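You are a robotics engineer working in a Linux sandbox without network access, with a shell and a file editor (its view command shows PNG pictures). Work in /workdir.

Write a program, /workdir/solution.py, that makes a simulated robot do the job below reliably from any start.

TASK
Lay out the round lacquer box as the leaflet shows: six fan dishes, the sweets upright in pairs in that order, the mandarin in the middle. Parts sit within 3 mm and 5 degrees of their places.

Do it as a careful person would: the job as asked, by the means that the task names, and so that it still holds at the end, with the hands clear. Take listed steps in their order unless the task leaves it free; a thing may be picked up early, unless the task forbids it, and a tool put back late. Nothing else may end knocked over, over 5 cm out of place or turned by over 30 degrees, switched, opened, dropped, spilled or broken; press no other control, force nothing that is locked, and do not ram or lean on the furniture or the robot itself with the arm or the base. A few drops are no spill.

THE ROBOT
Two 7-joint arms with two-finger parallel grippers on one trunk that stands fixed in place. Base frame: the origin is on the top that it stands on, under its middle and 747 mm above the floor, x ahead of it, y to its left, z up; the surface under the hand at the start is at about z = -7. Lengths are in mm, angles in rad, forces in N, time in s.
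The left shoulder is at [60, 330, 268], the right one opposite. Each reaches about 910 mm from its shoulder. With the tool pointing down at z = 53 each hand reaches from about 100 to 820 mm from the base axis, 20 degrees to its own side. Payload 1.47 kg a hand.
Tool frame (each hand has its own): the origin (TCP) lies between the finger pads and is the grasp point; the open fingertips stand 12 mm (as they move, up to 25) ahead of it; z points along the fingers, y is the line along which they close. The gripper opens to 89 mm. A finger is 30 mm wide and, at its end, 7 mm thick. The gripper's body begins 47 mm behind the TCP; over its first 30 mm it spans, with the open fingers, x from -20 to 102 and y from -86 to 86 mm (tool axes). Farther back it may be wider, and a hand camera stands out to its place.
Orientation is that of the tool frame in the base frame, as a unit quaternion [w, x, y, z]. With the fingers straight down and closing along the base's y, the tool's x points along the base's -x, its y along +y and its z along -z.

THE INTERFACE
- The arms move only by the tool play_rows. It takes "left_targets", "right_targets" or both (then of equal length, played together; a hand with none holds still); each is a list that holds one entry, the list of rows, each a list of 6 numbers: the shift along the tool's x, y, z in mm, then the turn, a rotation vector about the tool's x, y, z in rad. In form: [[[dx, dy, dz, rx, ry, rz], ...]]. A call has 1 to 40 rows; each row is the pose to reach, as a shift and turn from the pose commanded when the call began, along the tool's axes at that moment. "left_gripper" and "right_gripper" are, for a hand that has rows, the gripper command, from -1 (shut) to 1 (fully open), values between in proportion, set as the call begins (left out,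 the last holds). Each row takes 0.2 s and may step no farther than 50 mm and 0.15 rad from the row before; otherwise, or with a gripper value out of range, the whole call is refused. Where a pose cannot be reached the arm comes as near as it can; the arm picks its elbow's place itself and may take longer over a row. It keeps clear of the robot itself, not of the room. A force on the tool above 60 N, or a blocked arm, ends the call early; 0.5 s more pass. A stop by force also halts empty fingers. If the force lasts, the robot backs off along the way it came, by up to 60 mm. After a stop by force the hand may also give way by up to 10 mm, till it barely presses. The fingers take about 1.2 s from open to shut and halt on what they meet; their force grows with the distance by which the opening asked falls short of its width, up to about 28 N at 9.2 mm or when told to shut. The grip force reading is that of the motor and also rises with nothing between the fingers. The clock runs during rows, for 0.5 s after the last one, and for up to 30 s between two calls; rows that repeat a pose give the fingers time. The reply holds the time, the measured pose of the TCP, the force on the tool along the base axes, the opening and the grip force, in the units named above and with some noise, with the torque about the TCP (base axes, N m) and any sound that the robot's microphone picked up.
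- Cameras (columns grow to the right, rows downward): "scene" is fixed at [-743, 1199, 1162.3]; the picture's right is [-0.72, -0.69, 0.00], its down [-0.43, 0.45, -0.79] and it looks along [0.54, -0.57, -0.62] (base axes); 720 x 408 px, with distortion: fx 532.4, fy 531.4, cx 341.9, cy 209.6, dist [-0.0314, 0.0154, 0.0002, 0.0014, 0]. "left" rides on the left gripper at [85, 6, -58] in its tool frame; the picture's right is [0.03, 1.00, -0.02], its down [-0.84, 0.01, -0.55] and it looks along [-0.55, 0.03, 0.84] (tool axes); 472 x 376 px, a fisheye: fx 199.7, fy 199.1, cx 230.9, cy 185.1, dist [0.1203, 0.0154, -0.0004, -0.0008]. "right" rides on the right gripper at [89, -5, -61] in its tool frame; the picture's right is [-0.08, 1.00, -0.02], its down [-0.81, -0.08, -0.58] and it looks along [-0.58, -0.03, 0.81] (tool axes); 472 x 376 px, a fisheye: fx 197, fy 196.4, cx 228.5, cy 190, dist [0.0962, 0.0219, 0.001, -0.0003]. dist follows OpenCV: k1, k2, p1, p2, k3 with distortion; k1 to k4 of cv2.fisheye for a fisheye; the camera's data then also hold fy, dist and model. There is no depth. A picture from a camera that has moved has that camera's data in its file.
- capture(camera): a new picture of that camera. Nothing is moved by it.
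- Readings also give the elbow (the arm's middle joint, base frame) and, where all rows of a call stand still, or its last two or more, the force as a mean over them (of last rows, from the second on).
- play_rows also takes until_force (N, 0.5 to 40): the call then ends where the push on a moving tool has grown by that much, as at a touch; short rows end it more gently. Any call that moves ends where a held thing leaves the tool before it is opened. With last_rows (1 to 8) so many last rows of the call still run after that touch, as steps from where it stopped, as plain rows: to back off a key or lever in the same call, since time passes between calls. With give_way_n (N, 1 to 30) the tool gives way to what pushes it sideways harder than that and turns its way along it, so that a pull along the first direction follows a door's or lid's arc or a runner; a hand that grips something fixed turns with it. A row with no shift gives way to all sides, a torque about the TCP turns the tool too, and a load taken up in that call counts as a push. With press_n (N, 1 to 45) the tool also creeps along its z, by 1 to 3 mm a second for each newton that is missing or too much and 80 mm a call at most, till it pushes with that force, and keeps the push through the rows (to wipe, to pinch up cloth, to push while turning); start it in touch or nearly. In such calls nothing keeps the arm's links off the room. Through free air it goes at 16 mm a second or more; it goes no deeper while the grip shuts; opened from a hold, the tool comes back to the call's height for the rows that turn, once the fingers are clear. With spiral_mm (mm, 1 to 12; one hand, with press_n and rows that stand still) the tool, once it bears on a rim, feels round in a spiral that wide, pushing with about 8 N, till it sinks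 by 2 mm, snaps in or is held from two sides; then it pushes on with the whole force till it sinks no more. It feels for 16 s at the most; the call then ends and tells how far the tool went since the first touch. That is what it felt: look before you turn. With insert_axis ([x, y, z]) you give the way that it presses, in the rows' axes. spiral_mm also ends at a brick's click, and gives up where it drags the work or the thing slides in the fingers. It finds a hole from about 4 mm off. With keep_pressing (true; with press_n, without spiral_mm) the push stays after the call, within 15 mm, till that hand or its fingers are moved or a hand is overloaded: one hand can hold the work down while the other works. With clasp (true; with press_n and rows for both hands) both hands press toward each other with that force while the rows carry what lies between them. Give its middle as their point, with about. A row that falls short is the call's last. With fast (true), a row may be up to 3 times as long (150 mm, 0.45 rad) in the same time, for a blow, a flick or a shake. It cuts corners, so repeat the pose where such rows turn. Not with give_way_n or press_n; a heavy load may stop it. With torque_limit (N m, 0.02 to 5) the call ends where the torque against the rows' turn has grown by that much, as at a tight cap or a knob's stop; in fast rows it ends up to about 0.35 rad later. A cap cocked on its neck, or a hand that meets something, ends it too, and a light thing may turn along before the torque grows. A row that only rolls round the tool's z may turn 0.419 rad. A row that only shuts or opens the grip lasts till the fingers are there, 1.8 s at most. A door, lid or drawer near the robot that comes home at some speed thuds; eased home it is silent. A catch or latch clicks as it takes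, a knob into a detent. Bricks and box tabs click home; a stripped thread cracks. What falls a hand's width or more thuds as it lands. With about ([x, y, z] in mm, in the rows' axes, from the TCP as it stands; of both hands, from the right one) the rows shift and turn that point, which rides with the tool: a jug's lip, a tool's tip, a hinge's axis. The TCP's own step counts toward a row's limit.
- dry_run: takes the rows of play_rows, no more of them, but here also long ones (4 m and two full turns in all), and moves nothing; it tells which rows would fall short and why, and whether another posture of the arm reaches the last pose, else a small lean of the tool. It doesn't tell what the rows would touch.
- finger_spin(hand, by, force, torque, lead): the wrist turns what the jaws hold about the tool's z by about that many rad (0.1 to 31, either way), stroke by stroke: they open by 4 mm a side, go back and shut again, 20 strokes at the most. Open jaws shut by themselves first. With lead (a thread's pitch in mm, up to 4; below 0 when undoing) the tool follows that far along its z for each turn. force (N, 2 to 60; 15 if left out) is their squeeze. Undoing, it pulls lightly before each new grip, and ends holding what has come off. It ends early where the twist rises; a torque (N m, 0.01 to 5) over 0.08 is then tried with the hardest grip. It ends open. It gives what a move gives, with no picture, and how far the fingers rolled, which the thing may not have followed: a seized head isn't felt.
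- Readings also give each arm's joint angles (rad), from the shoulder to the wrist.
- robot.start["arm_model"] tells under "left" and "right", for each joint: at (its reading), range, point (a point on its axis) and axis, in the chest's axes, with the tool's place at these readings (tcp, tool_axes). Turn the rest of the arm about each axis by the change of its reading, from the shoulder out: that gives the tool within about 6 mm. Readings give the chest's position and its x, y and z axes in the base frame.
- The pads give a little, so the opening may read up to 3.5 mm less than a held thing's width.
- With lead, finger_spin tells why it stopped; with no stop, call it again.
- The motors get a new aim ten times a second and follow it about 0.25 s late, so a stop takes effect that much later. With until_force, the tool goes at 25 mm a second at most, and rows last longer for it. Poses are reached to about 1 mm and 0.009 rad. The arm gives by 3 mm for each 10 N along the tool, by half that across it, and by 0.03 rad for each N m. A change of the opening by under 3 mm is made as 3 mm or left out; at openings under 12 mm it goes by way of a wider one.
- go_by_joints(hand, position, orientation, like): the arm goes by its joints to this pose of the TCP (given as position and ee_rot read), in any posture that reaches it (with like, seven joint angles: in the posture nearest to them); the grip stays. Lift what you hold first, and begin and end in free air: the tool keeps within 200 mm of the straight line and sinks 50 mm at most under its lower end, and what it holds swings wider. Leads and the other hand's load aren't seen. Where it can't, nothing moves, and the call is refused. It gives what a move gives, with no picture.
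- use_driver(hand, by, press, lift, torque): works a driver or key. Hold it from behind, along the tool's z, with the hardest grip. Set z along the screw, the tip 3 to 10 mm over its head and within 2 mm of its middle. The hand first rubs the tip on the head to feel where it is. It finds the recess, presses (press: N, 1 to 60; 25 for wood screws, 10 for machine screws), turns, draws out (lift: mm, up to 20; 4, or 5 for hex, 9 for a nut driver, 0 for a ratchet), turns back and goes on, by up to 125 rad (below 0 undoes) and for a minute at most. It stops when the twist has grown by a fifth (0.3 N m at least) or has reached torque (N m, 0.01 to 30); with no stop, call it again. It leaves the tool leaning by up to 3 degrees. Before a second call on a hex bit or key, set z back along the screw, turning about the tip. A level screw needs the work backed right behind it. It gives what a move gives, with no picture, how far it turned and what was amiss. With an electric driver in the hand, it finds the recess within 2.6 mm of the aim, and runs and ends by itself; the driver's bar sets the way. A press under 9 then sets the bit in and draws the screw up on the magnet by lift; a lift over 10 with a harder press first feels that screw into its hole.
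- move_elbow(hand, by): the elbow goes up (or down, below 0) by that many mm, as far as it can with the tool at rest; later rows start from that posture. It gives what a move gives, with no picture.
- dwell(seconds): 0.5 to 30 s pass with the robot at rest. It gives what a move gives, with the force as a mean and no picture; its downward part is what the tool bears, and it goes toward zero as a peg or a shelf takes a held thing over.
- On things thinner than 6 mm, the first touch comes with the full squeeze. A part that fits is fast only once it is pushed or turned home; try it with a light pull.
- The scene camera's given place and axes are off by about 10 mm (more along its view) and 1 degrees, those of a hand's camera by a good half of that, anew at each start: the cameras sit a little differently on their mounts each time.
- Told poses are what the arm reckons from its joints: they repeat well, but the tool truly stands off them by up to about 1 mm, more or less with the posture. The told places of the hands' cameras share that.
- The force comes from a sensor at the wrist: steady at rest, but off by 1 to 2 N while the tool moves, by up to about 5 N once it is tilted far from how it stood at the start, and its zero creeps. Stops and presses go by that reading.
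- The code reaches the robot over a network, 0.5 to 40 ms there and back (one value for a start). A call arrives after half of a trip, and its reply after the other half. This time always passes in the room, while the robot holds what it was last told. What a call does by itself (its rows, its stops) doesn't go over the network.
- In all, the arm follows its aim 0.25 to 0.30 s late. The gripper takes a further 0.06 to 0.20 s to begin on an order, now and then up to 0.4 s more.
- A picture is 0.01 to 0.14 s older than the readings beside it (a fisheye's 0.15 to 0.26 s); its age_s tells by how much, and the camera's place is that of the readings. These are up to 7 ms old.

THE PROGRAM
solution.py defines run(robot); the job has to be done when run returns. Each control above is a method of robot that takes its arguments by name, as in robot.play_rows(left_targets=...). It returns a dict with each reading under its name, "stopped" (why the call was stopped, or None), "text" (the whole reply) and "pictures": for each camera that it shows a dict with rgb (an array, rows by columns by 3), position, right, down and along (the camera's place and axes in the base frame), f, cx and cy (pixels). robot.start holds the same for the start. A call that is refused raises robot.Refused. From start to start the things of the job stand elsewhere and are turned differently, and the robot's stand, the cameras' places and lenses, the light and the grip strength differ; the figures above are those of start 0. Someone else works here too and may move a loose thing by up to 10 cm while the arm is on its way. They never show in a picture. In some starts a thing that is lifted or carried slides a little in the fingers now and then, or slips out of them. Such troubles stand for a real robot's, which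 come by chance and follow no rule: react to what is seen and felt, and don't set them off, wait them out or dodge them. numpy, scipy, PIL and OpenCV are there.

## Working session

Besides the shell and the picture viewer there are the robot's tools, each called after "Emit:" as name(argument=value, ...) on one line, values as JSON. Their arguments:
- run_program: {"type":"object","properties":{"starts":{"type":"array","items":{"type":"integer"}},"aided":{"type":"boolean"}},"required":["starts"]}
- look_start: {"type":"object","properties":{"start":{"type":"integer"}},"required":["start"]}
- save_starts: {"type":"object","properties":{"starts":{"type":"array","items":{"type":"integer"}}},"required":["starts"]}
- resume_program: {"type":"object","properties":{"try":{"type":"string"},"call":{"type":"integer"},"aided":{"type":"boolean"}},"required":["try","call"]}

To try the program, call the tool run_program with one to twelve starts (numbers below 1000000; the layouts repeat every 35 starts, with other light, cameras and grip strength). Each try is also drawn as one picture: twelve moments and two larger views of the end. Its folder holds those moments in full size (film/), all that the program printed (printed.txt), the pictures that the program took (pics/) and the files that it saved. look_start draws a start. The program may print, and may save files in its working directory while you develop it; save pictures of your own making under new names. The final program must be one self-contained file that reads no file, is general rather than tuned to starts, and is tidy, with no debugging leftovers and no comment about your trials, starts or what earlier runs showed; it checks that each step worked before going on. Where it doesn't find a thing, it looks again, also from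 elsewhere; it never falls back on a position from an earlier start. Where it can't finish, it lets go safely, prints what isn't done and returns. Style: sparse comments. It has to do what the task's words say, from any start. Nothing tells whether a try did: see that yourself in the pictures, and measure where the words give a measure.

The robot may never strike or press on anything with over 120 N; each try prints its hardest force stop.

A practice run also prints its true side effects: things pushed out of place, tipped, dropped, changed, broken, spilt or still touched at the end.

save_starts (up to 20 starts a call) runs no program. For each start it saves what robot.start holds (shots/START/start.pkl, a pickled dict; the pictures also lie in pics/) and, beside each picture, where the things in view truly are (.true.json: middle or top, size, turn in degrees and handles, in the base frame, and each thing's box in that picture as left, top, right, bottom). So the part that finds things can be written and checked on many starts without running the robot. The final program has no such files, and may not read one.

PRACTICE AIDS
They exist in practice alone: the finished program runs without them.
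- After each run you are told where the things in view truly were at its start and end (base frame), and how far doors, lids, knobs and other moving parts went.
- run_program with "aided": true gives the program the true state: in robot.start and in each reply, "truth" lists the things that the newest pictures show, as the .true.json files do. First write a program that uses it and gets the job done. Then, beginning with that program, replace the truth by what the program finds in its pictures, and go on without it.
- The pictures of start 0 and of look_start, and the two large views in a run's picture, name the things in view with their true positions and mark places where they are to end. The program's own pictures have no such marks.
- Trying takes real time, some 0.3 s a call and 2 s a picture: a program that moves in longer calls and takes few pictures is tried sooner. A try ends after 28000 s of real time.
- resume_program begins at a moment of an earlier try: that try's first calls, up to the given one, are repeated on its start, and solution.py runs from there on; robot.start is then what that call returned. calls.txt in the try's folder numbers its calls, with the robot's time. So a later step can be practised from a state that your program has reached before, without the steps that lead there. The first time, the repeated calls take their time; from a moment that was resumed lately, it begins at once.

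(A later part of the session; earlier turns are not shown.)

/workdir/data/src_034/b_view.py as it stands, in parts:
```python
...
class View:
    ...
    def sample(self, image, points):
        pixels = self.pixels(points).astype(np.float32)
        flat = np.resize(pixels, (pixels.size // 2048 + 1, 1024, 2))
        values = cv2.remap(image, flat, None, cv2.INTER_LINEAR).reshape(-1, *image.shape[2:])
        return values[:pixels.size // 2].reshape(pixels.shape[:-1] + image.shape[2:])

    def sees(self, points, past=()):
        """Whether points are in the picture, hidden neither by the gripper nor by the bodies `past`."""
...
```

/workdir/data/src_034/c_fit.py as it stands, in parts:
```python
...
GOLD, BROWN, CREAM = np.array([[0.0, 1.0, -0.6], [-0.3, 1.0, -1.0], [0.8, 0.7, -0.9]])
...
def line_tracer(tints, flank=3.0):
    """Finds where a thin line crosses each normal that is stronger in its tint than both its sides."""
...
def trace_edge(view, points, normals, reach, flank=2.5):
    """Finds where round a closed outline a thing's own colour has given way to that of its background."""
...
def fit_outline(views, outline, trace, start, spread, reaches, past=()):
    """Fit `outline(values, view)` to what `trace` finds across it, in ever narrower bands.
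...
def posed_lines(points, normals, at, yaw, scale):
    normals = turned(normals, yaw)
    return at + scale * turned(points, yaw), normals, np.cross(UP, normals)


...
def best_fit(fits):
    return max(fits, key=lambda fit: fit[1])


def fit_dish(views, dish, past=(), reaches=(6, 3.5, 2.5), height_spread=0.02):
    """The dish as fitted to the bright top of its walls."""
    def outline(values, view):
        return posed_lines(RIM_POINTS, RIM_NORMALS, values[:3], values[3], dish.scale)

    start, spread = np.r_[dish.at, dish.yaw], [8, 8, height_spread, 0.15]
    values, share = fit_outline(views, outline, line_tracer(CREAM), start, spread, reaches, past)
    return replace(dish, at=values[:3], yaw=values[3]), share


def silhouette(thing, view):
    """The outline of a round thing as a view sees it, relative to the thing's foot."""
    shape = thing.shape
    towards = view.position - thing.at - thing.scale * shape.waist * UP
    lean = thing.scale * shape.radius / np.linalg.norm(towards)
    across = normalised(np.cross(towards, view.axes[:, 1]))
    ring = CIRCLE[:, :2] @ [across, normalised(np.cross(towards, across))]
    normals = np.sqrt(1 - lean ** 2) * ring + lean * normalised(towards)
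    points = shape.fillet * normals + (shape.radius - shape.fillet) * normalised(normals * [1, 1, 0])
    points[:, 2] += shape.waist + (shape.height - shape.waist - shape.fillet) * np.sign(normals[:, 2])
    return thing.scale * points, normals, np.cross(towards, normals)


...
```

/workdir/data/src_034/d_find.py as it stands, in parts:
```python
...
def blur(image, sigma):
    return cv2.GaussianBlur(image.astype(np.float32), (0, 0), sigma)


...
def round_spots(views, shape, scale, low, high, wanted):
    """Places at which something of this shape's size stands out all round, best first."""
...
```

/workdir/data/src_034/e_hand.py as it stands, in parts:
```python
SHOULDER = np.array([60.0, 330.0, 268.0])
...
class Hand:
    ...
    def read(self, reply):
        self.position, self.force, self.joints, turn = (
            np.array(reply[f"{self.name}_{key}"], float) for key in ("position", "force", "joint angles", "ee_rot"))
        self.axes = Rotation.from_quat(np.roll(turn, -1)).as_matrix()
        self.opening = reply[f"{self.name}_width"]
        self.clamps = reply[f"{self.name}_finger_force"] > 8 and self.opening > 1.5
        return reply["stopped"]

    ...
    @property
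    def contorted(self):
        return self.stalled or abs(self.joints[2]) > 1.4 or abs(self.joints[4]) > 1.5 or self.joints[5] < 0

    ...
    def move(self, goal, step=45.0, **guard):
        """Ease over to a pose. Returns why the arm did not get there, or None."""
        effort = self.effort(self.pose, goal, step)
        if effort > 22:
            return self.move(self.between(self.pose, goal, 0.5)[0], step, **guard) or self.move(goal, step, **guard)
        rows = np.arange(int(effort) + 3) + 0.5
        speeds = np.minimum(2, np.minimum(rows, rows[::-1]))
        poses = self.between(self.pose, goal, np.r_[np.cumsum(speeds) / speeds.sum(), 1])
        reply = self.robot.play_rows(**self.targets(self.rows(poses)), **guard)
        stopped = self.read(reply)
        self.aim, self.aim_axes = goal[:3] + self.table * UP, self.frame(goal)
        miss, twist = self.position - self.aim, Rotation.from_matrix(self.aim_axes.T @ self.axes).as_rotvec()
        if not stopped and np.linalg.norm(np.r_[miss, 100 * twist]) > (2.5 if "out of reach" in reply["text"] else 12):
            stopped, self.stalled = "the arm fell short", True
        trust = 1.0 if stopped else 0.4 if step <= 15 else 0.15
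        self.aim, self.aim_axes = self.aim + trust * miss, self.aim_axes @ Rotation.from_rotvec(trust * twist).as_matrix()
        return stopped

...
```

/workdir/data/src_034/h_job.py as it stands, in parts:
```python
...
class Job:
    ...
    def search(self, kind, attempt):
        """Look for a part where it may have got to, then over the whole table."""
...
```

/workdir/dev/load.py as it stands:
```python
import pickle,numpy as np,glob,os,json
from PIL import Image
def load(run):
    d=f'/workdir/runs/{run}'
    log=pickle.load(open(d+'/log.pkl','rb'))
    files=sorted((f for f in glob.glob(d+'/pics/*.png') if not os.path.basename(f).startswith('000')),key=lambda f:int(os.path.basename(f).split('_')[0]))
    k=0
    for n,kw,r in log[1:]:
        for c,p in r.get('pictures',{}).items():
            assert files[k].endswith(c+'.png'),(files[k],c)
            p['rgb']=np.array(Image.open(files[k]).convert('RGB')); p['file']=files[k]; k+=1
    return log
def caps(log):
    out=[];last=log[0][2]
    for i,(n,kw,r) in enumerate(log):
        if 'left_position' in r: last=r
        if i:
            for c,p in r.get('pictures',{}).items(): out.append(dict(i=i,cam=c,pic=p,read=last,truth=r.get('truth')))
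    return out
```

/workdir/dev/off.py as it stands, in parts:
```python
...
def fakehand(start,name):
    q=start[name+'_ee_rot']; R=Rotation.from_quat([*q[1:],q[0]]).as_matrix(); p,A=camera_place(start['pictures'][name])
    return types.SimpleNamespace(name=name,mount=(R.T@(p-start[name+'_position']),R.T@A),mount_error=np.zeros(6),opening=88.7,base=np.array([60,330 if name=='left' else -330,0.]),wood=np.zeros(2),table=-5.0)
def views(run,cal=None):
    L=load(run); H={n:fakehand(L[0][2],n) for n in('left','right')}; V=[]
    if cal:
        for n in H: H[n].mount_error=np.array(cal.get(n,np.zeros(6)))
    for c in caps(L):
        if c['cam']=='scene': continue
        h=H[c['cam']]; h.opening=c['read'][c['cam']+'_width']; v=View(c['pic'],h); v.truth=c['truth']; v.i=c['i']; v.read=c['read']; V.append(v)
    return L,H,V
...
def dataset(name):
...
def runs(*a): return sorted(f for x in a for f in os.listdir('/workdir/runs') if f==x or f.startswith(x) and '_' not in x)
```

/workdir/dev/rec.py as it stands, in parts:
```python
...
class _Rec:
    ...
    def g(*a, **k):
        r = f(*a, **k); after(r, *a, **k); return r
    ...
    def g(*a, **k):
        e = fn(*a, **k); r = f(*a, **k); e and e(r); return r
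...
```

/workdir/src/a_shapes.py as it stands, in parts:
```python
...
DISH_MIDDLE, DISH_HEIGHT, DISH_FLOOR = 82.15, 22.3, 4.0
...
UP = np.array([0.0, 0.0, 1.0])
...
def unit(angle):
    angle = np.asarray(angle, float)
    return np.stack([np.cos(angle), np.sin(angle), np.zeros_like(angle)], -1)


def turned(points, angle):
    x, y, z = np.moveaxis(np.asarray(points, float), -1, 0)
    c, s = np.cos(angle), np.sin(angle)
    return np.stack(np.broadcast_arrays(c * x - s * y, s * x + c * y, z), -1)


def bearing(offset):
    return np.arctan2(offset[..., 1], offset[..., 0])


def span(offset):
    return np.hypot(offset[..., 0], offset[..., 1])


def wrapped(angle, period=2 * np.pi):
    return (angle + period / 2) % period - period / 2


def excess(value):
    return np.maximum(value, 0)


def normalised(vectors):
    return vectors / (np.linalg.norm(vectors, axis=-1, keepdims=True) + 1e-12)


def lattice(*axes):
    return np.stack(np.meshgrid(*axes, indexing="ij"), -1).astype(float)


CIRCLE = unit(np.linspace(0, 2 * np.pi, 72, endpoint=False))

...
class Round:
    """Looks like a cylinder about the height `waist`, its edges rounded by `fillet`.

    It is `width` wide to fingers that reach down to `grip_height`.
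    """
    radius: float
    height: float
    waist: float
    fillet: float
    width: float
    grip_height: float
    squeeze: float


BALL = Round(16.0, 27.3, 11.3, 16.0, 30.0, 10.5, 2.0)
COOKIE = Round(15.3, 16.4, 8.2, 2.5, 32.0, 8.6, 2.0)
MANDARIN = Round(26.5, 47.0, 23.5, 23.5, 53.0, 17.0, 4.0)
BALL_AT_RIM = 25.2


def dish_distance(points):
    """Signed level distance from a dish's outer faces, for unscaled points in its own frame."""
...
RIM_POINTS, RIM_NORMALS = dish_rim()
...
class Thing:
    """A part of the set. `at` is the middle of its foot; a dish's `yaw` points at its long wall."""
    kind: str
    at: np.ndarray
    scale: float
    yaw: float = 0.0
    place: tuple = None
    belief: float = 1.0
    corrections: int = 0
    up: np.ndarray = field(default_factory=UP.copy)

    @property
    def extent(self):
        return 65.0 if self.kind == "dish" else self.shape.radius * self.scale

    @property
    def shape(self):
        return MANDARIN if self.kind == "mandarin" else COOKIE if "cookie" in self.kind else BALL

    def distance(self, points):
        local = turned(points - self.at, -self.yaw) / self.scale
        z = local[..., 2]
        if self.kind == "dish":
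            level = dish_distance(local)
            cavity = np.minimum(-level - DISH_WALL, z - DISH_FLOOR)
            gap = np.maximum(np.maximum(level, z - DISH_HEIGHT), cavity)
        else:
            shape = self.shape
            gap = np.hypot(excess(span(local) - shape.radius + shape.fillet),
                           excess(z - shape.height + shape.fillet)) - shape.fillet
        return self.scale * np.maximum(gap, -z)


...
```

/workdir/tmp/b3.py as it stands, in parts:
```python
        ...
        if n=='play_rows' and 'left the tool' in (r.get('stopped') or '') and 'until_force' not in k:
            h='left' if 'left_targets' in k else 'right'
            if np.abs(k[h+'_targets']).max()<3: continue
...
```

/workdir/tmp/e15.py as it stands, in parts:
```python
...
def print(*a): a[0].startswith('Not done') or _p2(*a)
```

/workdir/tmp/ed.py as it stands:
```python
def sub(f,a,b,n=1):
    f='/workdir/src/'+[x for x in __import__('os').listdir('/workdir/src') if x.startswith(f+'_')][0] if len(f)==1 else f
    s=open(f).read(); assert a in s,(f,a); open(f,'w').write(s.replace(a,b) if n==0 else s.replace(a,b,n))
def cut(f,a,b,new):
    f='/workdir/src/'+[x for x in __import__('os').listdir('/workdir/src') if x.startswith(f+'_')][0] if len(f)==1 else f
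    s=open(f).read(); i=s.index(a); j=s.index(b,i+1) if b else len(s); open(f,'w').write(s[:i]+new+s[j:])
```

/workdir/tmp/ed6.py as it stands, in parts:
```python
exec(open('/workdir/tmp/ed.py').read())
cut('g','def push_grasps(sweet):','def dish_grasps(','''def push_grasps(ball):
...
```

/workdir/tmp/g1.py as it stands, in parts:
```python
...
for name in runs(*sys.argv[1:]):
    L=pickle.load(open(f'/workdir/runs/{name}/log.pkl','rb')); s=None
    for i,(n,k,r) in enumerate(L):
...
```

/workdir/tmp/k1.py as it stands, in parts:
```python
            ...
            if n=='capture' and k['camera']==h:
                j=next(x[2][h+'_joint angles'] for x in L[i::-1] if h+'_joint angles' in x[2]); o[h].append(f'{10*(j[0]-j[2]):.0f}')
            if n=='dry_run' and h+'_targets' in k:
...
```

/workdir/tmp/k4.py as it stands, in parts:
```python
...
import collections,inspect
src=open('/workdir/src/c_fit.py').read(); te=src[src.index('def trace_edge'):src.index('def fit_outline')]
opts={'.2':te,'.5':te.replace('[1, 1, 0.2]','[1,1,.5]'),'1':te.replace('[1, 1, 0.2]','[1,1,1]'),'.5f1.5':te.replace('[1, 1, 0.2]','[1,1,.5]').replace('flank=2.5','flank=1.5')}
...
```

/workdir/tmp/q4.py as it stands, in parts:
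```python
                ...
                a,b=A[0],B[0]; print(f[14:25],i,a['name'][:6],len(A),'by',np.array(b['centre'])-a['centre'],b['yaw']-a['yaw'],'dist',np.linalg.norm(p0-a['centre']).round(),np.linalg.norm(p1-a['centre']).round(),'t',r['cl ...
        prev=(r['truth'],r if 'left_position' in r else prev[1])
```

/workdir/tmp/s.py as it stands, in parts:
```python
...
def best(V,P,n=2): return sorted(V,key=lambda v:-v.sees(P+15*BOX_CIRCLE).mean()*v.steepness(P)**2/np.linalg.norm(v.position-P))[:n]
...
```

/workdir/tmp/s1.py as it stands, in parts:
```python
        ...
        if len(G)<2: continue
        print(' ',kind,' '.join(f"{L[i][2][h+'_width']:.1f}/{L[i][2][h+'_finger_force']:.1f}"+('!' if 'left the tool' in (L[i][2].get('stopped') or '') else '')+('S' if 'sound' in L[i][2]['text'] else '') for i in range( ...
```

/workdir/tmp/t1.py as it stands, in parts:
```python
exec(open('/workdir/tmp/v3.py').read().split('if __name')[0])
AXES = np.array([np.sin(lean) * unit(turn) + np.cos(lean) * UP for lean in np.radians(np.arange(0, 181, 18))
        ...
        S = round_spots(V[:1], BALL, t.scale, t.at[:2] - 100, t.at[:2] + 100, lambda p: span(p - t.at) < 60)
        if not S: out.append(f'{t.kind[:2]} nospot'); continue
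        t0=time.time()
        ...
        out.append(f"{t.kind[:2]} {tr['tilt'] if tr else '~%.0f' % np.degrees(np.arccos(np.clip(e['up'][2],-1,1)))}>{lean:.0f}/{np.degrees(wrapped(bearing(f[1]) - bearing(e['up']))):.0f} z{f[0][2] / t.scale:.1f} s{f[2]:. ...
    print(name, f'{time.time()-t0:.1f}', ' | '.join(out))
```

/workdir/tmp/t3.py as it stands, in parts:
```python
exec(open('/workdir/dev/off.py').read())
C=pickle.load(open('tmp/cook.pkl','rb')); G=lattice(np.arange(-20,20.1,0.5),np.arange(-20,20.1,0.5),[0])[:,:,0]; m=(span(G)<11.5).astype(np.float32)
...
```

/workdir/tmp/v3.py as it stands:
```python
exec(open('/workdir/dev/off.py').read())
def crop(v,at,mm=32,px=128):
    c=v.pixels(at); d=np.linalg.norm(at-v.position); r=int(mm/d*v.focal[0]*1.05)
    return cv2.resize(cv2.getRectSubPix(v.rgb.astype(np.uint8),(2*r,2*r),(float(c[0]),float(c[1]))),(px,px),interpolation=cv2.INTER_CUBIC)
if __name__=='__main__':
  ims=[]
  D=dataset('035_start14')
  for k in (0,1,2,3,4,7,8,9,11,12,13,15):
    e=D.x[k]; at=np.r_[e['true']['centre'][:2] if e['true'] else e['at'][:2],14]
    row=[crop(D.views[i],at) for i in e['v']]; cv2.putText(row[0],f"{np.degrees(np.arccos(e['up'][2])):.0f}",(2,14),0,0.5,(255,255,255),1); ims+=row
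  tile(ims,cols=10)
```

```bash
cd /workdir && for r in runs/036*; do echo $r; grep -E 'DRAG|FAIL' $r/notes.txt | sed 's/  */ /g; s/^[^ ]* DRAG //; s/ False//; s/hand\[[^]]*\] //' | sort -k2,2 -s | tr '\n' '|' ; echo; done; W=150 ./nt 036_start18 | grep -E 'PLAN|PRINT|MISS dish|lower|detect|grip' | sed 's/  */ /g' | awk '/almon/{p=1} {print}' | tail -42 | cut -c1-170
```

```text
runs/036_start11
co D1.5 t0.20 turn210 z0.6 f0.8,0.8 d2.0 got[1.9 0.7] dish[-0. 0.1] way-56|co D1.5 t0.35 turn240 z0.5 f0.6,0.5 d4.0 got[ 3.2 -0.1] dish[0.4 0.2] way-53|co D1.5 t0.00 turn90 z0.7 f0.6,0.5 d2.0 got[ 0.6 -0.5] dish[ 0. -0.3] way116|co D1.5 t0.65 turn240 z2.5 f0.4,1.3 d2.0 got[ 0.9 -0.5] dish[-0. -0.1] way-68|al D1.5 t0.35 turn30 z0.6 f0.7,0.8 d4.0 got[0.5 0.1] dish[ 0.1 -0.3] way67|al D1.5 t0.35 turn90 z0.1 f0.6,0.5 d2.0 got[ 0.4 -0.3] dish[ 0.1 -0.3] way50|al D1.5 t0.20 turn120 z1.2 f0.7,0.4 d2.0 got[ 0.7 -0.5] dish[-0.3 -0.9] way75|al D1.5 t0.65 turn0 z0.3 f1.7,1.9 d2.0 got[ 0.4 -0.2] dish[-0. -0.6] way81|co D2.5 t0.00 turn330 z1.4 f0.9,0.8 d2.0 got[1.4 0.4] dish[0.3 0.2] way12|co D2.5 t0.35 turn60 z2.8 f0.5,2.4 d4.0 got[2.2 0.2] dish[0. 0.3] way101|co D2.5 t0.00 turn60 z2.3 f0.7,1.1 d2.0 got[ 1.2 -0.8] dish[ 0.6 -0.2] way114|co D2.5 t0.65 turn270 z1.7 f1.3,2.5 d4.0 got[ 3. -0.3] dish[-0.1 -0. ] way10|al D2.5 t0.35 turn30 z2.3 f0.1,1.5 d2.0 got[ 0.4 -0. ] dish[ 0.7 -0.4] way86|al D2.5 t0.35 turn150 z1.8 f0.4,1.6 d4.0 got[ 0.4 -0.7] dish[ 0. -0.2] way108|al D2.5 t0.20 turn60 z0.4 f0.9,1.0 d4.0 got[ 2.5 -0.1] dish[ 0.2 -0.2] way133|al D2.5 t0.65 turn0 z0.8 f1.0,0.9 d4.0 got[ 0.4 -0.1] dish[-0. 0.] way80|co D3.5 t0.00 turn330 z2.8 f0.6,1.1 d2.0 got[ 1. -0.1] dish[ 0.1 -0.2] way23|co D3.5 t0.35 turn210 z2.4 f0.2,1.5 d4.0 got[ 2. -0.2] dish[ 0.3 -0.4] way-97|co D3.5 t0.00 turn150 z3.8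 f0.8,2.0 d4.0 got[ 0.9 -0.3] dish[-0.1 0.1] way-171|co D3.5 t0.65 turn30 z4.0 f0.7,4.9 d4.0 got[1.3 1.2] dish[-0.1 0. ] way151|al D3.5 t0.35 turn150 z3.2 f0.5,1.5 d2.0 got[ 0.4 -0.3] dish[ 0.2 -0.2] way117|al D3.5 t0.35 turn90 z2.6 f0.9,2.1 d2.0 got[0.2 0.2] dish[0. 0.4] way64|al D3.5 t0.20 turn240 z0.4 f1.1,2.1 d4.0 got[ 3.4 -0.4] dish[ 0.6 -0.1] way-62|al D3.5 t0.65 turn300 z0.9 f1.7,1.8 d2.0 got[ 1. -0.5] dish[ 0.4 -0.4] way16|
runs/036_start17
co D1.5 t0.00 turn90 z0.7 f0.6,1.9 d2.0 got[1.2 0.3] dish[0.2 0. ] way-40|co D1.5 t0.35 turn60 z0.6 f0.7,1.3 d4.0 got[ 3.8 -0. ] dish[ 0.3 -0.4] way-92|co D1.5 t0.00 turn210 z0.1 f0.6,0.7 d2.0 got[ 2. -0.4] dish[ 0.1 -0.2] way78|co D1.5 t0.65 turn0 z0.7 f1.4,1.8 d4.0 got[4.8 1.1] dish[1. 0.1] way-174|al D1.5 t0.00 turn120 z0.5 f0.8,0.8 d4.0 got[3.5 0.7] dish[-0. -0.1] way103|al D1.5 t0.35 turn330 z0.3 f0.6,1.5 d2.0 got[ 1.9 -0.6] dish[-0.3 -0.8] way-44|al D1.5 t0.00 turn60 z0.3 f0.9,1.0 d4.0 got[ 3.6 -0.9] dish[ 0.1 -0.2] way64|al D1.5 t0.65 turn150 z0.7 f1.2,1.6 d2.0 got[ 2.7 -0.7] dish[ 0.2 -0.5] way142|co D2.5 t0.00 turn60 z0.3 f1.0,1.1 d2.0 got[2. 0.5] dish[0.1 0.1] way-67|co D2.5 t0.35 turn210 z2.7 f0.3,2.0 d4.0 got[3.7 0.5] dish[0.1 0.2] way86|co D2.5 t0.00 turn120 z1.3 f0.8,1.7 d4.0 got[ 3.9 -0. ] dish[ 0.2 -0.3] way-22|co D2.5 t0.65 turn150 z3.1 f0.6,3.4 d2.0 got[ 1.9 -0.2] dish[ 0.4 -0.5] way24|al D2.5 t0.00 turn60 z2.0 f0.0,1.7 d4.0 got[2.9 0.2] dish[-0.2 -0.1] way48|al D2.5 t0.35 turn150 z0.5 f2.3,2.6 d4.0 got[4.5 1. ] dish[0.3 0.2] way119|al D2.5 t0.00 turn180 z1.6 f0.6,1.3 d2.0 got[ 0.3 -0. ] dish[ 0.3 -0. ] way-151|al D2.5 t0.65 turn30 z1.7 f1.0,2.6 d2.0 got[ 2.6 -0.1] dish[-0.4 0.3] way-43|co D3.5 t0.00 turn180 z0.8 f2.2,2.9 d2.0 got[ 2. -0.1] dish[-0.1 -0.1] way60|co D3.5 t0.35 turn0 z2.7 f0.7,4.1 d4.0 got[ 4.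 -0.7] dish[ 0.5 -0. ] way-111|co D3.5 t0.00 turn270 z2.5 f0.7,2.0 d4.0 got[ 1.8 -0.2] dish[-0.3 0.3] way131|co D3.5 t0.65 turn30 z4.8 f0.4,5.0 d4.0 got[2.7 0.2] dish[-0.1 -0.3] way-47|al D3.5 t0.00 turn240 z3.0 f0.8,2.3 d2.0 got[ 1.2 -0.8] dish[ 0.3 -0.5] way-123|al D3.5 t0.35 turn330 z3.7 f0.5,3.2 d4.0 got[ 3.9 -0.5] dish[ 0.1 -0. ] way-54|al D3.5 t0.00 turn270 z3.2 f0.4,2.6 d4.0 got[2.3 0.2] dish[-0.1 -0.1] way-101|al D3.5 t0.65 turn180 z3.9 f0.6,4.4 d4.0 got[3.3 0.2] dish[-0.7 0.2] way178|
runs/036_start18
co D1.5 t0.00 turn90 z1.3 f0.7,1.6 d4.0 got[ 1.9 -0. ] dish[ 0.8 -0.5] way2|co D1.5 t0.35 turn180 z1.8 f1.6,2.9 d2.0 got[ 2.2 -0.3] dish[ 0.7 -0. ] way-157|co D1.5 t0.00 turn30 z1.0 f0.7,1.8 d2.0 got[ 2. -0.7] dish[ 0.7 -0.5] way86|co D1.5 t0.65 turn60 z1.6 f1.8,3.3 d2.0 got[1.1 0.6] dish[1. 0.3] way-63|co D2.5 t0.00 turn210 z2.0 f2.6,4.9 d4.0 got[3.7 0.3] dish[ 0. -0.] way23|co D2.5 t0.35 turn30 z2.7 f0.6,3.6 d2.0 got[ 1.3 -0.3] dish[0.1 0. ] way27|co D2.5 t0.00 turn60 z1.6 f1.7,3.0 d4.0 got[2.7 0.1] dish[1.6 0.2] way153|co D2.5 t0.65 turn60 z4.0 f0.6,6.4 d4.0 got[ 3.9 -0.1] dish[ 0.4 -0.1] way-67|co D3.5 t0.00 turn120 z3.5 f1.0,4.9 d2.0 got[ 1.9 -0.2] dish[0.9 0. ] way-167|co D3.5 t0.35 turn150 z3.4 f2.4,10.1 d4.0 got[3.9 1. ] dish[0.6 0. ] way-84|co D3.5 t0.00 turn300 z2.7 f1.3,4.6 d4.0 got[4.2 0.2] dish[ 0.9 -0.4] way112|co D3.5 t0.65 turn180 z4.7 f1.0,7.5 d2.0 got[1.5 0. ] dish[1.2 0.2] way58|
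runs/036_start6
co D1.5 t0.00 turn120 z1.3 f0.3,0.4 d4.0 got[2.3 0.2] dish[ 0.1 -0. ] way-2|co D1.5 t0.35 turn180 z0.2 f1.3,0.9 d2.0 got[ 1.8 -0.7] dish[ 0.2 -1.1] way-0|co D1.5 t0.00 turn150 z-0.4 f0.7,1.0 d2.0 got[ 1.6 -1.3] dish[-0.3 -0.6] way29|co D1.5 t0.65 turn120 z0.7 f1.3,1.9 d2.0 got[ 2.1 -0.2] dish[ 1. -0.4] way27|al D1.5 t0.00 turn120 z0.4 f1.1,1.3 d4.0 got[2.9 1.1] dish[0.1 0.1] way125|al D1.5 t0.35 turn210 z0.9 f1.4,1.0 d4.0 got[3. 0.2] dish[0.3 0.3] way-154|al D1.5 t0.00 turn240 z0.5 f1.0,0.9 d4.0 got[ 3.5 -0.7] dish[ 0.1 -0.2] way141|al D1.5 t0.65 turn330 z0.7 f0.9,1.2 d2.0 got[2.1 0.1] dish[ 0.5 -0.4] way-93|co D2.5 t0.00 turn150 z0.8 f0.8,0.7 d4.0 got[ 2.7 -0.1] dish[ 1.1 -1.1] way-53|co D2.5 t0.35 turn240 z0.4 f2.2,2.1 d4.0 got[4.5 0.9] dish[ 1.9 -0.7] way118|co D2.5 t0.00 turn90 z1.0 f1.3,1.2 d4.0 got[3.1 0.2] dish[0.2 0.2] way-39|co D2.5 t0.65 turn210 z2.7 f0.3,2.6 d4.0 got[5.2 1.5] dish[2.2 0.3] way146|al D2.5 t0.00 turn60 z2.2 f0.0,1.5 d2.0 got[-0.4 -0. ] dish[-0.4 -0.1] way51|al D2.5 t0.35 turn60 z2.9 f0.6,2.4 d2.0 got[1.2 1. ] dish[0.7 0.4] way52|al D2.5 t0.00 turn30 z0.6 f0.8,0.7 d4.0 got[ 3.7 -0.8] dish[0.7 0. ] way-70|al D2.5 t0.65 turn270 z1.7 f0.8,1.9 d4.0 got[ 3.3 -0.6] dish[ 1.8 -0.5] way-149|co D3.5 t0.00 turn300 z3.0 f0.6,1.7 d4.0 got[ 4. -1.] dish[ 2. -0.8] way-179|co D3.5 t0.35 turn90 z2.6 f0.5,2.2 d4.0 got[ 2.8 -0.5] dish[2.1 0.6] way-76|co D3.5 t0.00 turn300 z1.6 f1.1,1.4 d4.0 got[2.9 0.1] dish[ 1.4 -0.6] way178|co D3.5 t0.65 turn90 z3.2 f0.5,2.4 d2.0 got[1.3 1.2] dish[1.3 0. ] way13|al D3.5 t0.00 turn30 z1.0 f2.7,3.3 d2.0 got[2.2 0.2] dish[ 0.1 -0.2] way33|al D3.5 t0.35 turn30 z3.0 f0.4,2.5 d4.0 got[ 2.9 -0.4] dish[ 0.3 -0. ] way2|al D3.5 t0.00 turn120 z1.7 f0.6,1.0 d4.0 got[3.6 1.6] dish[0.3 0.1] way22|al D3.5 t0.65 turn60 z1.3 f1.7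,2.7 d2.0 got[1. 0.3] dish[0.6 0.4] way42|
181/p35 lower 1.75 [0.4 0.1 1.2] stop5 
196/p37 lower 2.70 [0.4 -0.5 0.6] stop4 
210/p39 lower 3.36 [0.3 -0.4 2.4] stop4 
223/p41 lower 1.01 [0.3 0.1 0.7] stop4 
236/p43 lower 1.57 [0.7 -0.2 1.2] stop5 
249/p45 lower 2.72 [0. 0.1 1.1] stop4 
262/p47 lower 1.56 [0.6 -0.4 1.7] stop5 
277/p49 lower 4.03 [0.7 -0.2 0.7] stop4 
290/p51 lower 4.67 [1.3 -0.3 0.9] stop4 
297/p52 PLAN dish left 0.42 [387.5 332.7 34.3 2.8 0.] (4,) [155.7 3.2 42.4 2.7 0.] [0. 1. -34.3] 70.87
303/p53 lower 0.25 [0.8 0.1 0.1] None
305/p53 grip 46.87 57.50 26.00
310/p54 lower -0.30 [1.2 -0.1 -0.7] None
312/p54 lower 10.70 [0.6 -0.4 0.9] stop4 
312/p54 PRINT Trying again: the dish has slipped out
314/p54 grip 63.87 64.50 0.00
322/p56 detect dish (array([387.5, 330.6, -0.]), 150) unseen d ['d1.02E[-0.9 0.2 -0.6] 1.2deg', 'd0.93E[-0.3 -1.4 -0.6] 0.1deg', 'd1.09E[-0.4 -0.3 -0.
330/p58 detect dish (array([155.8, 3.7, 51.4]), 150) unseen d ['d1.02E[-0.9 0.2 -0.6] 1.2deg', 'd0.93E[-0.3 -1.4 -0.6] 0.1deg', 'd1.09E[-0.4 -0.3 -0.6
354/p68 detect dish (array([230.3, -6.1, 0.7]), 650) unseen ['d1.11E[-1.7 0.9 -0.6] 0.5deg', 'd1.09E[-0.3 0.4 -0.6] 0.2deg', 'd1.04E[-1.2 -0.1 -0.6] 1
354/p68 detect mandarin (array([230.3, -6.1, 0.7]), 650) unseen ['m1.00[291. -435.9 -0.]']
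362/p70 detect sesame ball (array([331., -264., 0.]), 170) unseen ['c1.00E[0.3 0.2 -0.4]', 't0.91[229.1 -347.7 3.9]', 't1.00[433. -228.1 3.9]', 's1.00
364/p70 PLAN dish left 1.11 [242.1 424. 36.8 0.8 0.2] (4,) [155.2 5.8 45. 2.7 0.2] [-3.5 1. -36.8] 70.87
371/p71 lower 0.60 [0.9 -0.8 0.] None
373/p71 grip 46.87 57.50 26.70
379/p72 lower 4.59 [1.3 0. 0.9] stop3 
381/p72 lower 22.69 [1.3 -0.8 0.5] stop3 
385/p72 lower 22.79 [1.3 -0.5 0.5] stop4 
389/p72 lower 22.89 [0.4 -0.4 1.2] stop4 
393/p72 lower 22.69 [1.5 0.4 1.7] stop4 
397/p72 lower 22.49 [1. 0.4 1.2] stop4 
397/p72 PRINT Trying again: the dish does not go into its place
402/p72 lower 5.90 [1.6 -0.3 -0.2] stop4 
404/p72 grip 63.87 64.50 0.00
412/p74 detect dish (array([240.5, 421.1, 0.]), 150) unseen ['d1.11E[-1.7 0.9 -0.6] 0.5deg', 'd1.09E[-0.3 0.4 -0.6] 0.2deg', 'd1.04E[-1.2 -0.1 -0.6] 1
414/p74 PLAN almon right 0.44 [302.4 -312.9 36.8 1.2 0.] (4, 1) [152.1 -5.6 45.2 0.3 0.] [-8. 0. -32.8] 43.98
420/p75 lower 0.42 [0.6 0.3 0.4] None
422/p75 grip 27.98 28.80 1.10
427/p76 lower 1.21 [0.3 0.4 0.2] None
429/p76 lower 9.31 [0.2 0.1 1.4] stop4
433/p76 lower 2.81 [0.3 -0.2 1.] stop4
436/p76 grip 31.08 31.50 0.10
446/p78 PRINT Traceback (most recent call last):
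```

```bash
cd /workdir && grep -E 'DRAG al' runs/036_start11/notes.txt | sed 's/  */ /g' | cut -c1-130; grep -E 'MISS almon' runs/036_start11/notes.txt | sed 's/  */ /g' | awk 'NR%2==1' | cut -d' ' -f7-20 | tr '\n' ' '; python - <<'E'
import re,glob,numpy as np
R=[]
for f in glob.glob('/workdir/runs/036*/notes.txt'):
    for l in open(f):
        if 'DRAG' in l:
            m=re.search(r'D(\S+) t(\S+) turn(\S+) z(\S+) f(\S+),(\S+) d(\S+) hand\[(.*?)\] got\[(.*?)\]',l.split('DRAG')[1])
            R.append([float(x) for g in m.groups() for x in g.split()])
R=np.array(R)
for D in (1.5,2.5,3.5):
  for t in (0,1):
    for d in (2,4):
        r=R[(R[:,0]==D)&((R[:,1]>0)==t)&(R[:,6]==d)]; print(D,t,d,len(r),'hand %.1f got %.1f+-%.1f side %.1f f %.1f max %.1f'%(r[:,7].mean(),r[:,9].mean(),r[:,9].std(),r[:,10].std(),r[:,5].mean(),r[:,5].max()))
E
```

```text
371/p60 DRAG al D1.5 t0.35 turn30 z0.6 f0.7,0.8 d4.0 hand[4.5 0.6] got[0.5 0.1] dish[ 0.1 -0.3] way67 False
385/p62 DRAG al D2.5 t0.35 turn30 z2.3 f0.1,1.5 d2.0 hand[ 1.7 -0.2] got[ 0.4 -0. ] dish[ 0.7 -0.4] way86 False
402/p64 DRAG al D3.5 t0.35 turn150 z3.2 f0.5,1.5 d2.0 hand[ 2.1 -0.1] got[ 0.4 -0.3] dish[ 0.2 -0.2] way117 False
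416/p66 DRAG al D1.5 t0.35 turn90 z0.1 f0.6,0.5 d2.0 hand[0.6 0. ] got[ 0.4 -0.3] dish[ 0.1 -0.3] way50 False
430/p68 DRAG al D2.5 t0.35 turn150 z1.8 f0.4,1.6 d4.0 hand[3.6 0.3] got[ 0.4 -0.7] dish[ 0. -0.2] way108 False
444/p70 DRAG al D3.5 t0.35 turn90 z2.6 f0.9,2.1 d2.0 hand[ 1.7 -0.2] got[0.2 0.2] dish[0. 0.4] way64 False
466/p72 DRAG al D1.5 t0.20 turn120 z1.2 f0.7,0.4 d2.0 hand[2.3 0.5] got[ 0.7 -0.5] dish[-0.3 -0.9] way75 False
478/p74 DRAG al D2.5 t0.20 turn60 z0.4 f0.9,1.0 d4.0 hand[ 4.5 -0.5] got[ 2.5 -0.1] dish[ 0.2 -0.2] way133 False
490/p76 DRAG al D3.5 t0.20 turn240 z0.4 f1.1,2.1 d4.0 hand[ 4. -0.2] got[ 3.4 -0.4] dish[ 0.6 -0.1] way-62 False
502/p78 DRAG al D1.5 t0.65 turn0 z0.3 f1.7,1.9 d2.0 hand[ 2.2 -0.8] got[ 0.4 -0.2] dish[-0. -0.6] way81 False
515/p80 DRAG al D2.5 t0.65 turn0 z0.8 f1.0,0.9 d4.0 hand[4.5 0.5] got[ 0.4 -0.1] dish[-0. 0.] way80 False
528/p82 DRAG al D3.5 t0.65 turn300 z0.9 f1.7,1.8 d2.0 hand[ 1.6 -0.2] got[ 1. -0.5] dish[ 0.4 -0.4] way16 False
[-3.1 -0.2]  [-2.7 -0.6]  [-2.5 -0.3]  [-2. -0.8]  [-2. -1.]  [-1.8 -1.6]  [-1.9 -1.5]  [-1.6 -3.5]  [ 0.6 -4. ]  [-1.4 -1.9]  [-0.9 -2. ]  [-0.9 -2.4]  [-1.4 -2.9]  1.5 0 2 5 hand 1.9 got 1.5+-0.5 side 0.5 f 1.2 max 1.9
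1.5 0 4 6 hand 3.6 got 2.9+-0.7 side 0.7 f 1.0 max 1.6
1.5 1 2 12 hand 1.8 got 1.5+-0.7 side 0.4 f 1.5 max 3.3
1.5 1 4 5 hand 4.0 got 3.1+-1.4 side 0.4 f 1.1 max 1.8
2.5 0 2 5 hand 2.1 got 0.9+-0.8 side 0.5 f 1.2 max 1.5
2.5 0 4 7 hand 3.7 got 3.2+-0.5 side 0.3 f 2.0 max 4.9
2.5 1 2 5 hand 1.6 got 1.5+-0.7 side 0.5 f 2.7 max 3.6
2.5 1 4 11 hand 3.9 got 3.1+-1.5 side 0.7 f 2.4 max 6.4
3.5 0 2 5 hand 1.7 got 1.7+-0.5 side 0.3 f 2.9 max 4.9
3.5 0 4 7 hand 4.2 got 2.8+-1.1 side 0.7 f 2.2 max 4.6
3.5 1 2 6 hand 1.6 got 0.9+-0.5 side 0.5 f 3.0 max 7.5
3.5 1 4 10 hand 3.3 got 3.0+-0.8 side 0.6 f 4.0 max 10.1
```

```bash
cd /workdir && for r in 6 11 17 18; do cp runs/036_start$r/data.pkl data/036_start$r.pkl; done; cat > tmp/s2.py <<'E'
exec(open('/workdir/dev/off.py').read())
R=[]
for name in runs('035','034'):
    L=pickle.load(open(f'runs/{name}/log.pkl','rb'))
    for n,k,r in L:
        if n=='play_rows' and 'refused' not in r:
            h='left' if 'left_targets' in k else 'right'; side=1 if h=='left' else -1
            z=Rotation.from_quat(np.roll(r[h+'_ee_rot'],-1)).as_matrix()[:,2]; f=np.array(r[h+'_position'])-247*z-SHOULDER*[1,side,1]
            d=np.hypot(span(f)-76,f[2]); e=np.arctan2(f[2],span(f)-76)-np.arccos(np.clip((351.2**2+d*d-297.7**2)/(2*351.2*d),-1,1))-0.2225
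            o,l,u=turned(z,-bearing(f)); c=o*np.sin(e)-u*np.cos(e); j=r[h+'_joint angles']
            R.append([c,l,np.sin(j[5])*np.cos(j[4]),j[2],j[4],j[5],name[:3]=='035', 'out of reach' in r['text']])
R=np.array(R); m=np.abs(R[:,3])<0.4; print(len(R),np.percentile(np.abs(R[m,0]-R[m,2]),[50,90,99]))
x=R[:,0]+0.5*np.abs(R[:,1])
for a,b in zip([-1,-.1,0,.1,.2,.3,.4,.6],[-.1,0,.1,.2,.3,.4,.6,2]):
    r=R[(x>a)&(x<=b)]; print(a,b,len(r),int(r[:,6].sum()),'contorted',((np.abs(r[:,3])>1.4)|(np.abs(r[:,4])>1.5)|(r[:,5]<0)).mean().round(2),'oor',r[:,7].mean().round(2))
L=pickle.load(open('runs/036_start18/log.pkl','rb'))
for i in range(305,314): print(i,L[i][0],L[i][2].get('clock'),L[i][2].get('left_position'),L[i][2].get('left_width'),L[i][2].get('left_finger_force'),(L[i][2].get('stopped') or '')[:120])
E
python tmp/s2.py
```

```text
10559 [0.   0.05 0.12]
-1 -0.1 49 35 contorted 1.0 oor 0.02
-0.1 0 33 28 contorted 1.0 oor 0.0
0 0.1 46 40 contorted 0.87 oor 0.0
0.1 0.2 123 110 contorted 0.72 oor 0.0
0.2 0.3 124 77 contorted 0.41 oor 0.0
0.3 0.4 590 141 contorted 0.19 oor 0.0
0.4 0.6 4087 1187 contorted 0.13 oor 0.0
0.6 2 5507 1650 contorted 0.12 oor 0.0
305 play_rows 510.1 [387.5, 331.9, 30.1] 57.5 26.0 
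306 play_rows 511.7 [387.4, 331.8, 74.0] 57.5 25.9 
307 play_rows 515.9 [155.1, 3.7, 73.2] 57.5 26.1 
308 capture None None None None 
309 play_rows 517.4 [155.5, 3.5, 73.4] 57.5 26.1 
310 play_rows 520.0 [156.2, 3.6, 53.8] 57.5 26.1 
311 play_rows 522.8 [156.2, 2.1, 46.4] 47.5 1.2 stopped in row 11 (left hand): the force on the tool changed by as much as was asked; the commanded pose now lies on the
312 play_rows 524.2 [156.2, 3.2, 46.8] 47.2 0.7 stopped in row 4 (left hand): the force on the tool changed by as much as was asked; the commanded pose now lies on the 
313 play_rows 525.5 [156.0, 3.7, 46.6] 64.5 0.1 
```

```bash
cd /workdir && cat > tmp/s3.py <<'E'
import pickle,glob,numpy as np,collections
C=collections.Counter()
for f in glob.glob('runs/03[2-6]*/log.pkl'):
    L=pickle.load(open(f,'rb')); g={}
    for n,k,r in L:
        if n=='play_rows' and 'refused' not in r:
            h='left' if 'left_targets' in k else 'right'
            if h+'_gripper' in k: g[h]=(k[h+'_gripper']+1)/2*88.7
            elif 38<g.get(h,0)<44 or 12<g.get(h,0)<17: C[r[h+'_finger_force']]+=1
print(sorted(C.items())[:14])
E
python tmp/s3.py
```

```text
[(0.0, 1244), (0.1, 1164), (0.2, 166), (0.3, 23), (0.4, 10), (0.5, 6), (0.6, 2), (0.7, 1), (0.8, 1), (0.9, 1)]
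```

```bash
cd /workdir && rm -rf data/src_036 && cp -r src data/src_036 && cat > tmp/ed7.py <<'E'
exec(open('/workdir/tmp/ed.py').read())
# ---- shapes
sub('a','''CIRCLE = unit(''','''def leaning(up):
    """The shortest turn that takes the vertical to `up`."""
    return cv2.Rodrigues(np.arctan2(span(up), up[2]) * unit(bearing(up) + np.pi / 2))[0]


CIRCLE = unit(''')
sub('a','''    squeeze: float

''','''    squeeze: float

    def reach(self, along):
        """How far it extends from its middle, in a direction with this component along its axis."""
        core, across = self.height - self.waist - self.fillet, np.sqrt(excess(1 - along ** 2))
        touch = np.maximum(along, (core - self.waist) / self.fillet)
        return ((self.radius - self.fillet) * across + core * np.abs(along)
                + self.fillet * (touch * along + np.sqrt(excess(1 - touch ** 2)) * across))

''')
sub('a','''    """A part of the set. `at` is the middle of its foot; a dish's `yaw` points at its long wall."""''',
'''    """A part of the set. `at` is the middle of its foot; a dish's `yaw` points at its long wall.

    One that has fallen may also be tipped about its `middle`, so that its axis is `up`.
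    """''')
sub('a','''    def distance(self, points):
        local = turned(points - self.at, -self.yaw) / self.scale
        z = local''','''    @property
    def middle(self):
        return self.at + self.scale * (DISH_HEIGHT if self.kind == "dish" else self.shape.waist) * UP

    @property
    def tipped(self):
        return self.up[2] < 1

    def tip(self, points):
        """Where points of the upright part are as it lies."""
        return self.middle + (points - self.middle) @ leaning(self.up).T

    def distance(self, points):
        if self.tipped:
            points = self.middle + (points - self.middle) @ leaning(self.up)
        local = turned(points - self.at, -self.yaw) / self.scale
        z = local''')
# ---- fits
cut('c','def fit_dish(','def silhouette(','''def fit_dish(views, dish, past=(), reaches=(6, 3.5, 2.5), fallen=False):
    """The dish as fitted to the bright top of its walls. A fallen one may lie at any height and slant."""
    def posed(values):
        if fallen:
            return replace(dish, at=values[[0, 1, 3]], yaw=values[2], up=normalised(np.r_[values[4:], 1]))
        return replace(dish, at=np.r_[values[:2], dish.at[2]], yaw=values[2])

    def outline(values, view):
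        trial = posed(values)
        points, normals, tangents = posed_lines(RIM_POINTS, RIM_NORMALS, trial.at, trial.yaw, dish.scale)
        return trial.tip(points), normals, tangents

    start, spread = np.array([[*dish.at[:2], dish.yaw, dish.at[2], *dish.up[:2]], [8, 8, 0.15, 8, 0.2, 0.2]])[:, :6 if fallen else 3]
    values, share = fit_outline(views, outline, line_tracer(CREAM), start, spread, reaches, past)
    return posed(values), share


''')
s=open('src/c_fit.py').read().rstrip('\n')+'''


def all_axes(step):
    return np.array([np.sin(lean) * unit(turn) + np.cos(lean) * UP for lean in np.linspace(0.01, np.pi, round(np.pi / step) + 1)
                     for turn in np.linspace(0, 2 * np.pi, 1 + round(2 * np.pi * np.sin(lean) / step), endpoint=False)])


def fit_fallen(views, thing, past, axes):
    """A round thing at any height, with that one of the axes which suits its outlines best."""
    scale, middle, shape = thing.scale, thing.middle, thing.shape
    rings, edges, seen, found = [], [], [], []
    for view in views:
        ring = CIRCLE @ leaning(normalised(view.position - middle)).T
        shift, in_view, distinct = trace_edge(view, middle + scale * (shape.radius - 2.5) * ring, ring, 6.5)
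        edge = (scale * (shape.radius - 2.5) + shift[:, None]) * ring
        for marks, mark in zip((rings, edges, seen, found), (ring, edge, in_view & view.sees(middle + edge, past), distinct)):
            marks.append(mark[::2])
    rings, used = np.array(rings), np.array(seen) & found
    beyond = edges @ np.swapaxes(rings, 1, 2) - scale * shape.reach(np.moveaxis(rings @ axes.T, 2, 0))[:, :, None]
    slopes, firmness = np.pad(rings, ((0, 0), (0, 0), (0, 1)), constant_values=1), np.diag([0.1, 0.1, 0.1, 20])
    changes = np.zeros((len(axes), 4, 1))
    for width in (3, 1.5, 0.8, 0.8):
        gaps = beyond - np.swapaxes(slopes @ changes[:, None], 2, 3)
        misses, slope = gaps.max(3)[:, used, None], slopes[np.arange(len(views))[:, None], gaps.argmax(3)][:, used]
        agree = 1 / (1 + (misses / width) ** 2)
        weighted = np.swapaxes(slope * agree ** 2, 1, 2)
        changes += np.linalg.solve(weighted @ slope + firmness, weighted @ misses - firmness @ changes)
    shares = agree.sum((1, 2)) / max(np.sum(seen), 60)
    return replace(thing, at=thing.at + changes[shares.argmax(), :3, 0], up=axes[shares.argmax()]), shares.max()


def roughness(view, cookie, face):
    """How much the brightness varies over one face of a cookie, in percent."""
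    grid = lattice(np.arange(-12, 12.1, 0.5), np.arange(-12, 12.1, 0.5), [COOKIE.waist])[:, :, 0]
    level = np.log(view.sample(view.rgb, cookie.middle + cookie.scale * grid @ leaning(face).T).sum(2) + 10)
    disc = span(grid) < 11
    fine, coarse = (blur(level * disc, sigma)[disc] / blur(disc, sigma)[disc] for sigma in (1.4, 6))
    return 100 * np.std(fine - coarse)
'''
open('src/c_fit.py','w').write(s)
E
python tmp/ed7.py; tail -c 300 src/c_fit.py | cat -A | tail -3; head -3 src/d_find.py
cat > tmp/t4.py <<'E'
exec(open('/workdir/tmp/v3.py').read().split('if __name')[0])
import time
A1,A2=all_axes(0.6),all_axes(0.22); print(len(A1),len(A2))
for name in runs('035'):
    D = dataset(name); out = []
    for e in D.x:
        t = Thing(e['kind'], e['at'], e['scale']); V = [D.views[i] for i in e['v']]
        S = round_spots(V[:1], BALL, t.scale, t.at[:2] - 100, t.at[:2] + 100, lambda p: span(p - t.at) < 60)
        if not S: out.append(f'{t.kind[:2]} nospot'); continue
        t0=time.time(); t.at=S[0]
        f,s = best_fit([fit_fallen(V[1:], replace(t,at=t.at+z*UP), (), A1) for z in range(-3, 36, 5)])
        for _ in range(2): f,s = fit_fallen(V[1:], f, (), A2)
        tr = e['true2']; lean = np.degrees(np.arccos(f.up[2])); r=''
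        if t.shape is COOKIE: r=' '+';'.join(','.join(f'{roughness(v,f,g*f.up):.1f}' for v in V[1:] if normalised(v.position-f.middle)@f.up*g>0.35) for g in ((1,-1) if f.up@e['up']>0 else (-1,1)))
        out.append(f"{t.kind[:2]} {tr['tilt'] if tr else '~%.0f' % np.degrees(np.arccos(np.clip(e['up'][2],-1,1)))}>{lean:.0f}/{np.degrees(wrapped(bearing(f.up) - bearing(e['up']))):.0f} z{f.middle[2] / t.scale:.1f} s{s:.2f}{r}")
    print(name, f'{time.time()-t0:.1f}', ' | '.join(out))
E
python tmp/t4.py
```

```text
    disc = span(grid) < 11$
    fine, coarse = (blur(level * disc, sigma)[disc] / blur(disc, sigma)[disc] for sigma in (1.4, 6))$
    return 100 * np.std(fine - coarse)$
CELL = 4.0
TABLE_LOW, TABLE_HIGH = np.array([-100.0, -1100.0]), np.array([800.0, 900.0])

38 270
035_start14 0.2 se 54>90/138 z11.3 s0.37 | co 91>90/-180 z17.6 s0.68 4.5;3.1 | co 0>1/60 z7.6 s0.83 4.6,5.8,5.9,5.0; | ro 54>39/-2 z16.5 s0.80 | ro 145>142/-2 z15.5 s0.77 | ro 89>77/-5 z14.3 s0.79 | ro 180>26/-30 z14.9 s0.78 | ro 122>116/-10 z14.9 s0.72 | al ~86>90/0 z17.7 s0.57 5.0;3.9 | al ~0>167/77 z8.9 s0.68 4.4,4.0,5.0,4.7; | al ~86>167/129 z10.8 s0.62 1.6,1.6,1.6,2.7; | al ~172>167/129 z10.9 s0.64 ;1.7,1.6,1.8,2.7 | ta ~69>77/2 z14.9 s0.83 | ta ~155>26/94 z15.5 s0.92 | ta ~168>142/-13 z15.7 s0.88 | ta ~106>129/-13 z15.2 s0.85 | ta ~20>39/-3 z15.9 s0.89
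035_start22 0.2 se 89>90/6 z13.1 s0.44 | gr 54>52/-1 z15.3 s0.62 | co 91>90/-174 z15.6 s0.63 7.8;5.2 | co 180>167/-167 z8.8 s0.80 4.2,3.3,4.3,2.8; | co 91>90/6 z16.4 s0.65 6.8;4.7 | co 0>180/-90 z6.8 s0.78 6.1,5.4,6.7,6.0; | ta ~69>77/1 z14.4 s0.86 | ta ~155>26/-56 z15.3 s0.85 | ta ~151>116/-3 z15.1 s0.83 | ta ~123>116/3 z15.5 s0.82 | ta ~86>77/1 z14.6 s0.84
035_start25 0.2 se 54>116/-50 z12.8 s0.41 | se 145>116/-143 z16.2 s0.49 | se 180>77/-104 z15.2 s0.43 | se 89>65/110 z14.5 s0.54 | se 0>116/30 z11.8 s0.43 | gr 89>90/-18 z16.2 s0.51 | co 91>90/-168 z15.0 s0.69 4.3;3.6 | co 0>180/-180 z7.4 s0.81 4.8,5.3,4.7,4.2; | co 91>90/0 z15.2 s0.69 4.3;3.1 | co 180>13/90 z9.0 s0.76 ;2.2,2.5,2.3,2.2 | ro 54>39/-8 z15.9 s0.71 | ro 145>142/11 z16.1 s0.76 | ro 123>103/11 z15.9 s0.78 | ta ~69>90/-12 z14.5 s0.85 | ta ~155>26/-26 z14.7 s0.88 | ta ~151>116/0 z15.2 s0.85 | ta ~123>116/-7 z15.3 s0.90 | ta ~86>77/6 z14.0 s0.88
035_start27 0.2 se 89>103/-32 z13.9 s0.65 | se 180>65/150 z14.9 s0.72 | se 145>142/2 z15.3 s0.74 | gr 54>142/-32 z16.2 s0.67 | co 91>90/-174 z16.0 s0.74 6.0;3.4 | co 0>1/150 z7.2 s0.80 5.8,4.4,5.0,6.0; | co 91>90/174 z16.0 s0.72 5.4;2.8 | co 180>167/-107 z9.7 s0.80 ;2.4,2.4,2.0,1.8 | ro 54>52/8 z15.9 s0.81 | ro 145>142/-9 z16.0 s0.86 | ro 89>77/0 z14.6 s0.80 | ro 180>26/77 z15.6 s0.89 | ro 89>90/0 z15.1 s0.88 | al ~86>90/-174 z16.9 s0.49 6.5;3.6 | al ~0>13/-70 z8.4 s0.52 6.0,5.5,5.9,6.0; | ta ~69>77/-4 z14.8 s0.91 | ta ~155>26/146 z15.5 s0.87 | ta ~168>142/-3 z16.0 s0.86 | ta ~106>116/-13 z15.7 s0.88 | ta ~52>77/-17 z15.1 s0.90
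```

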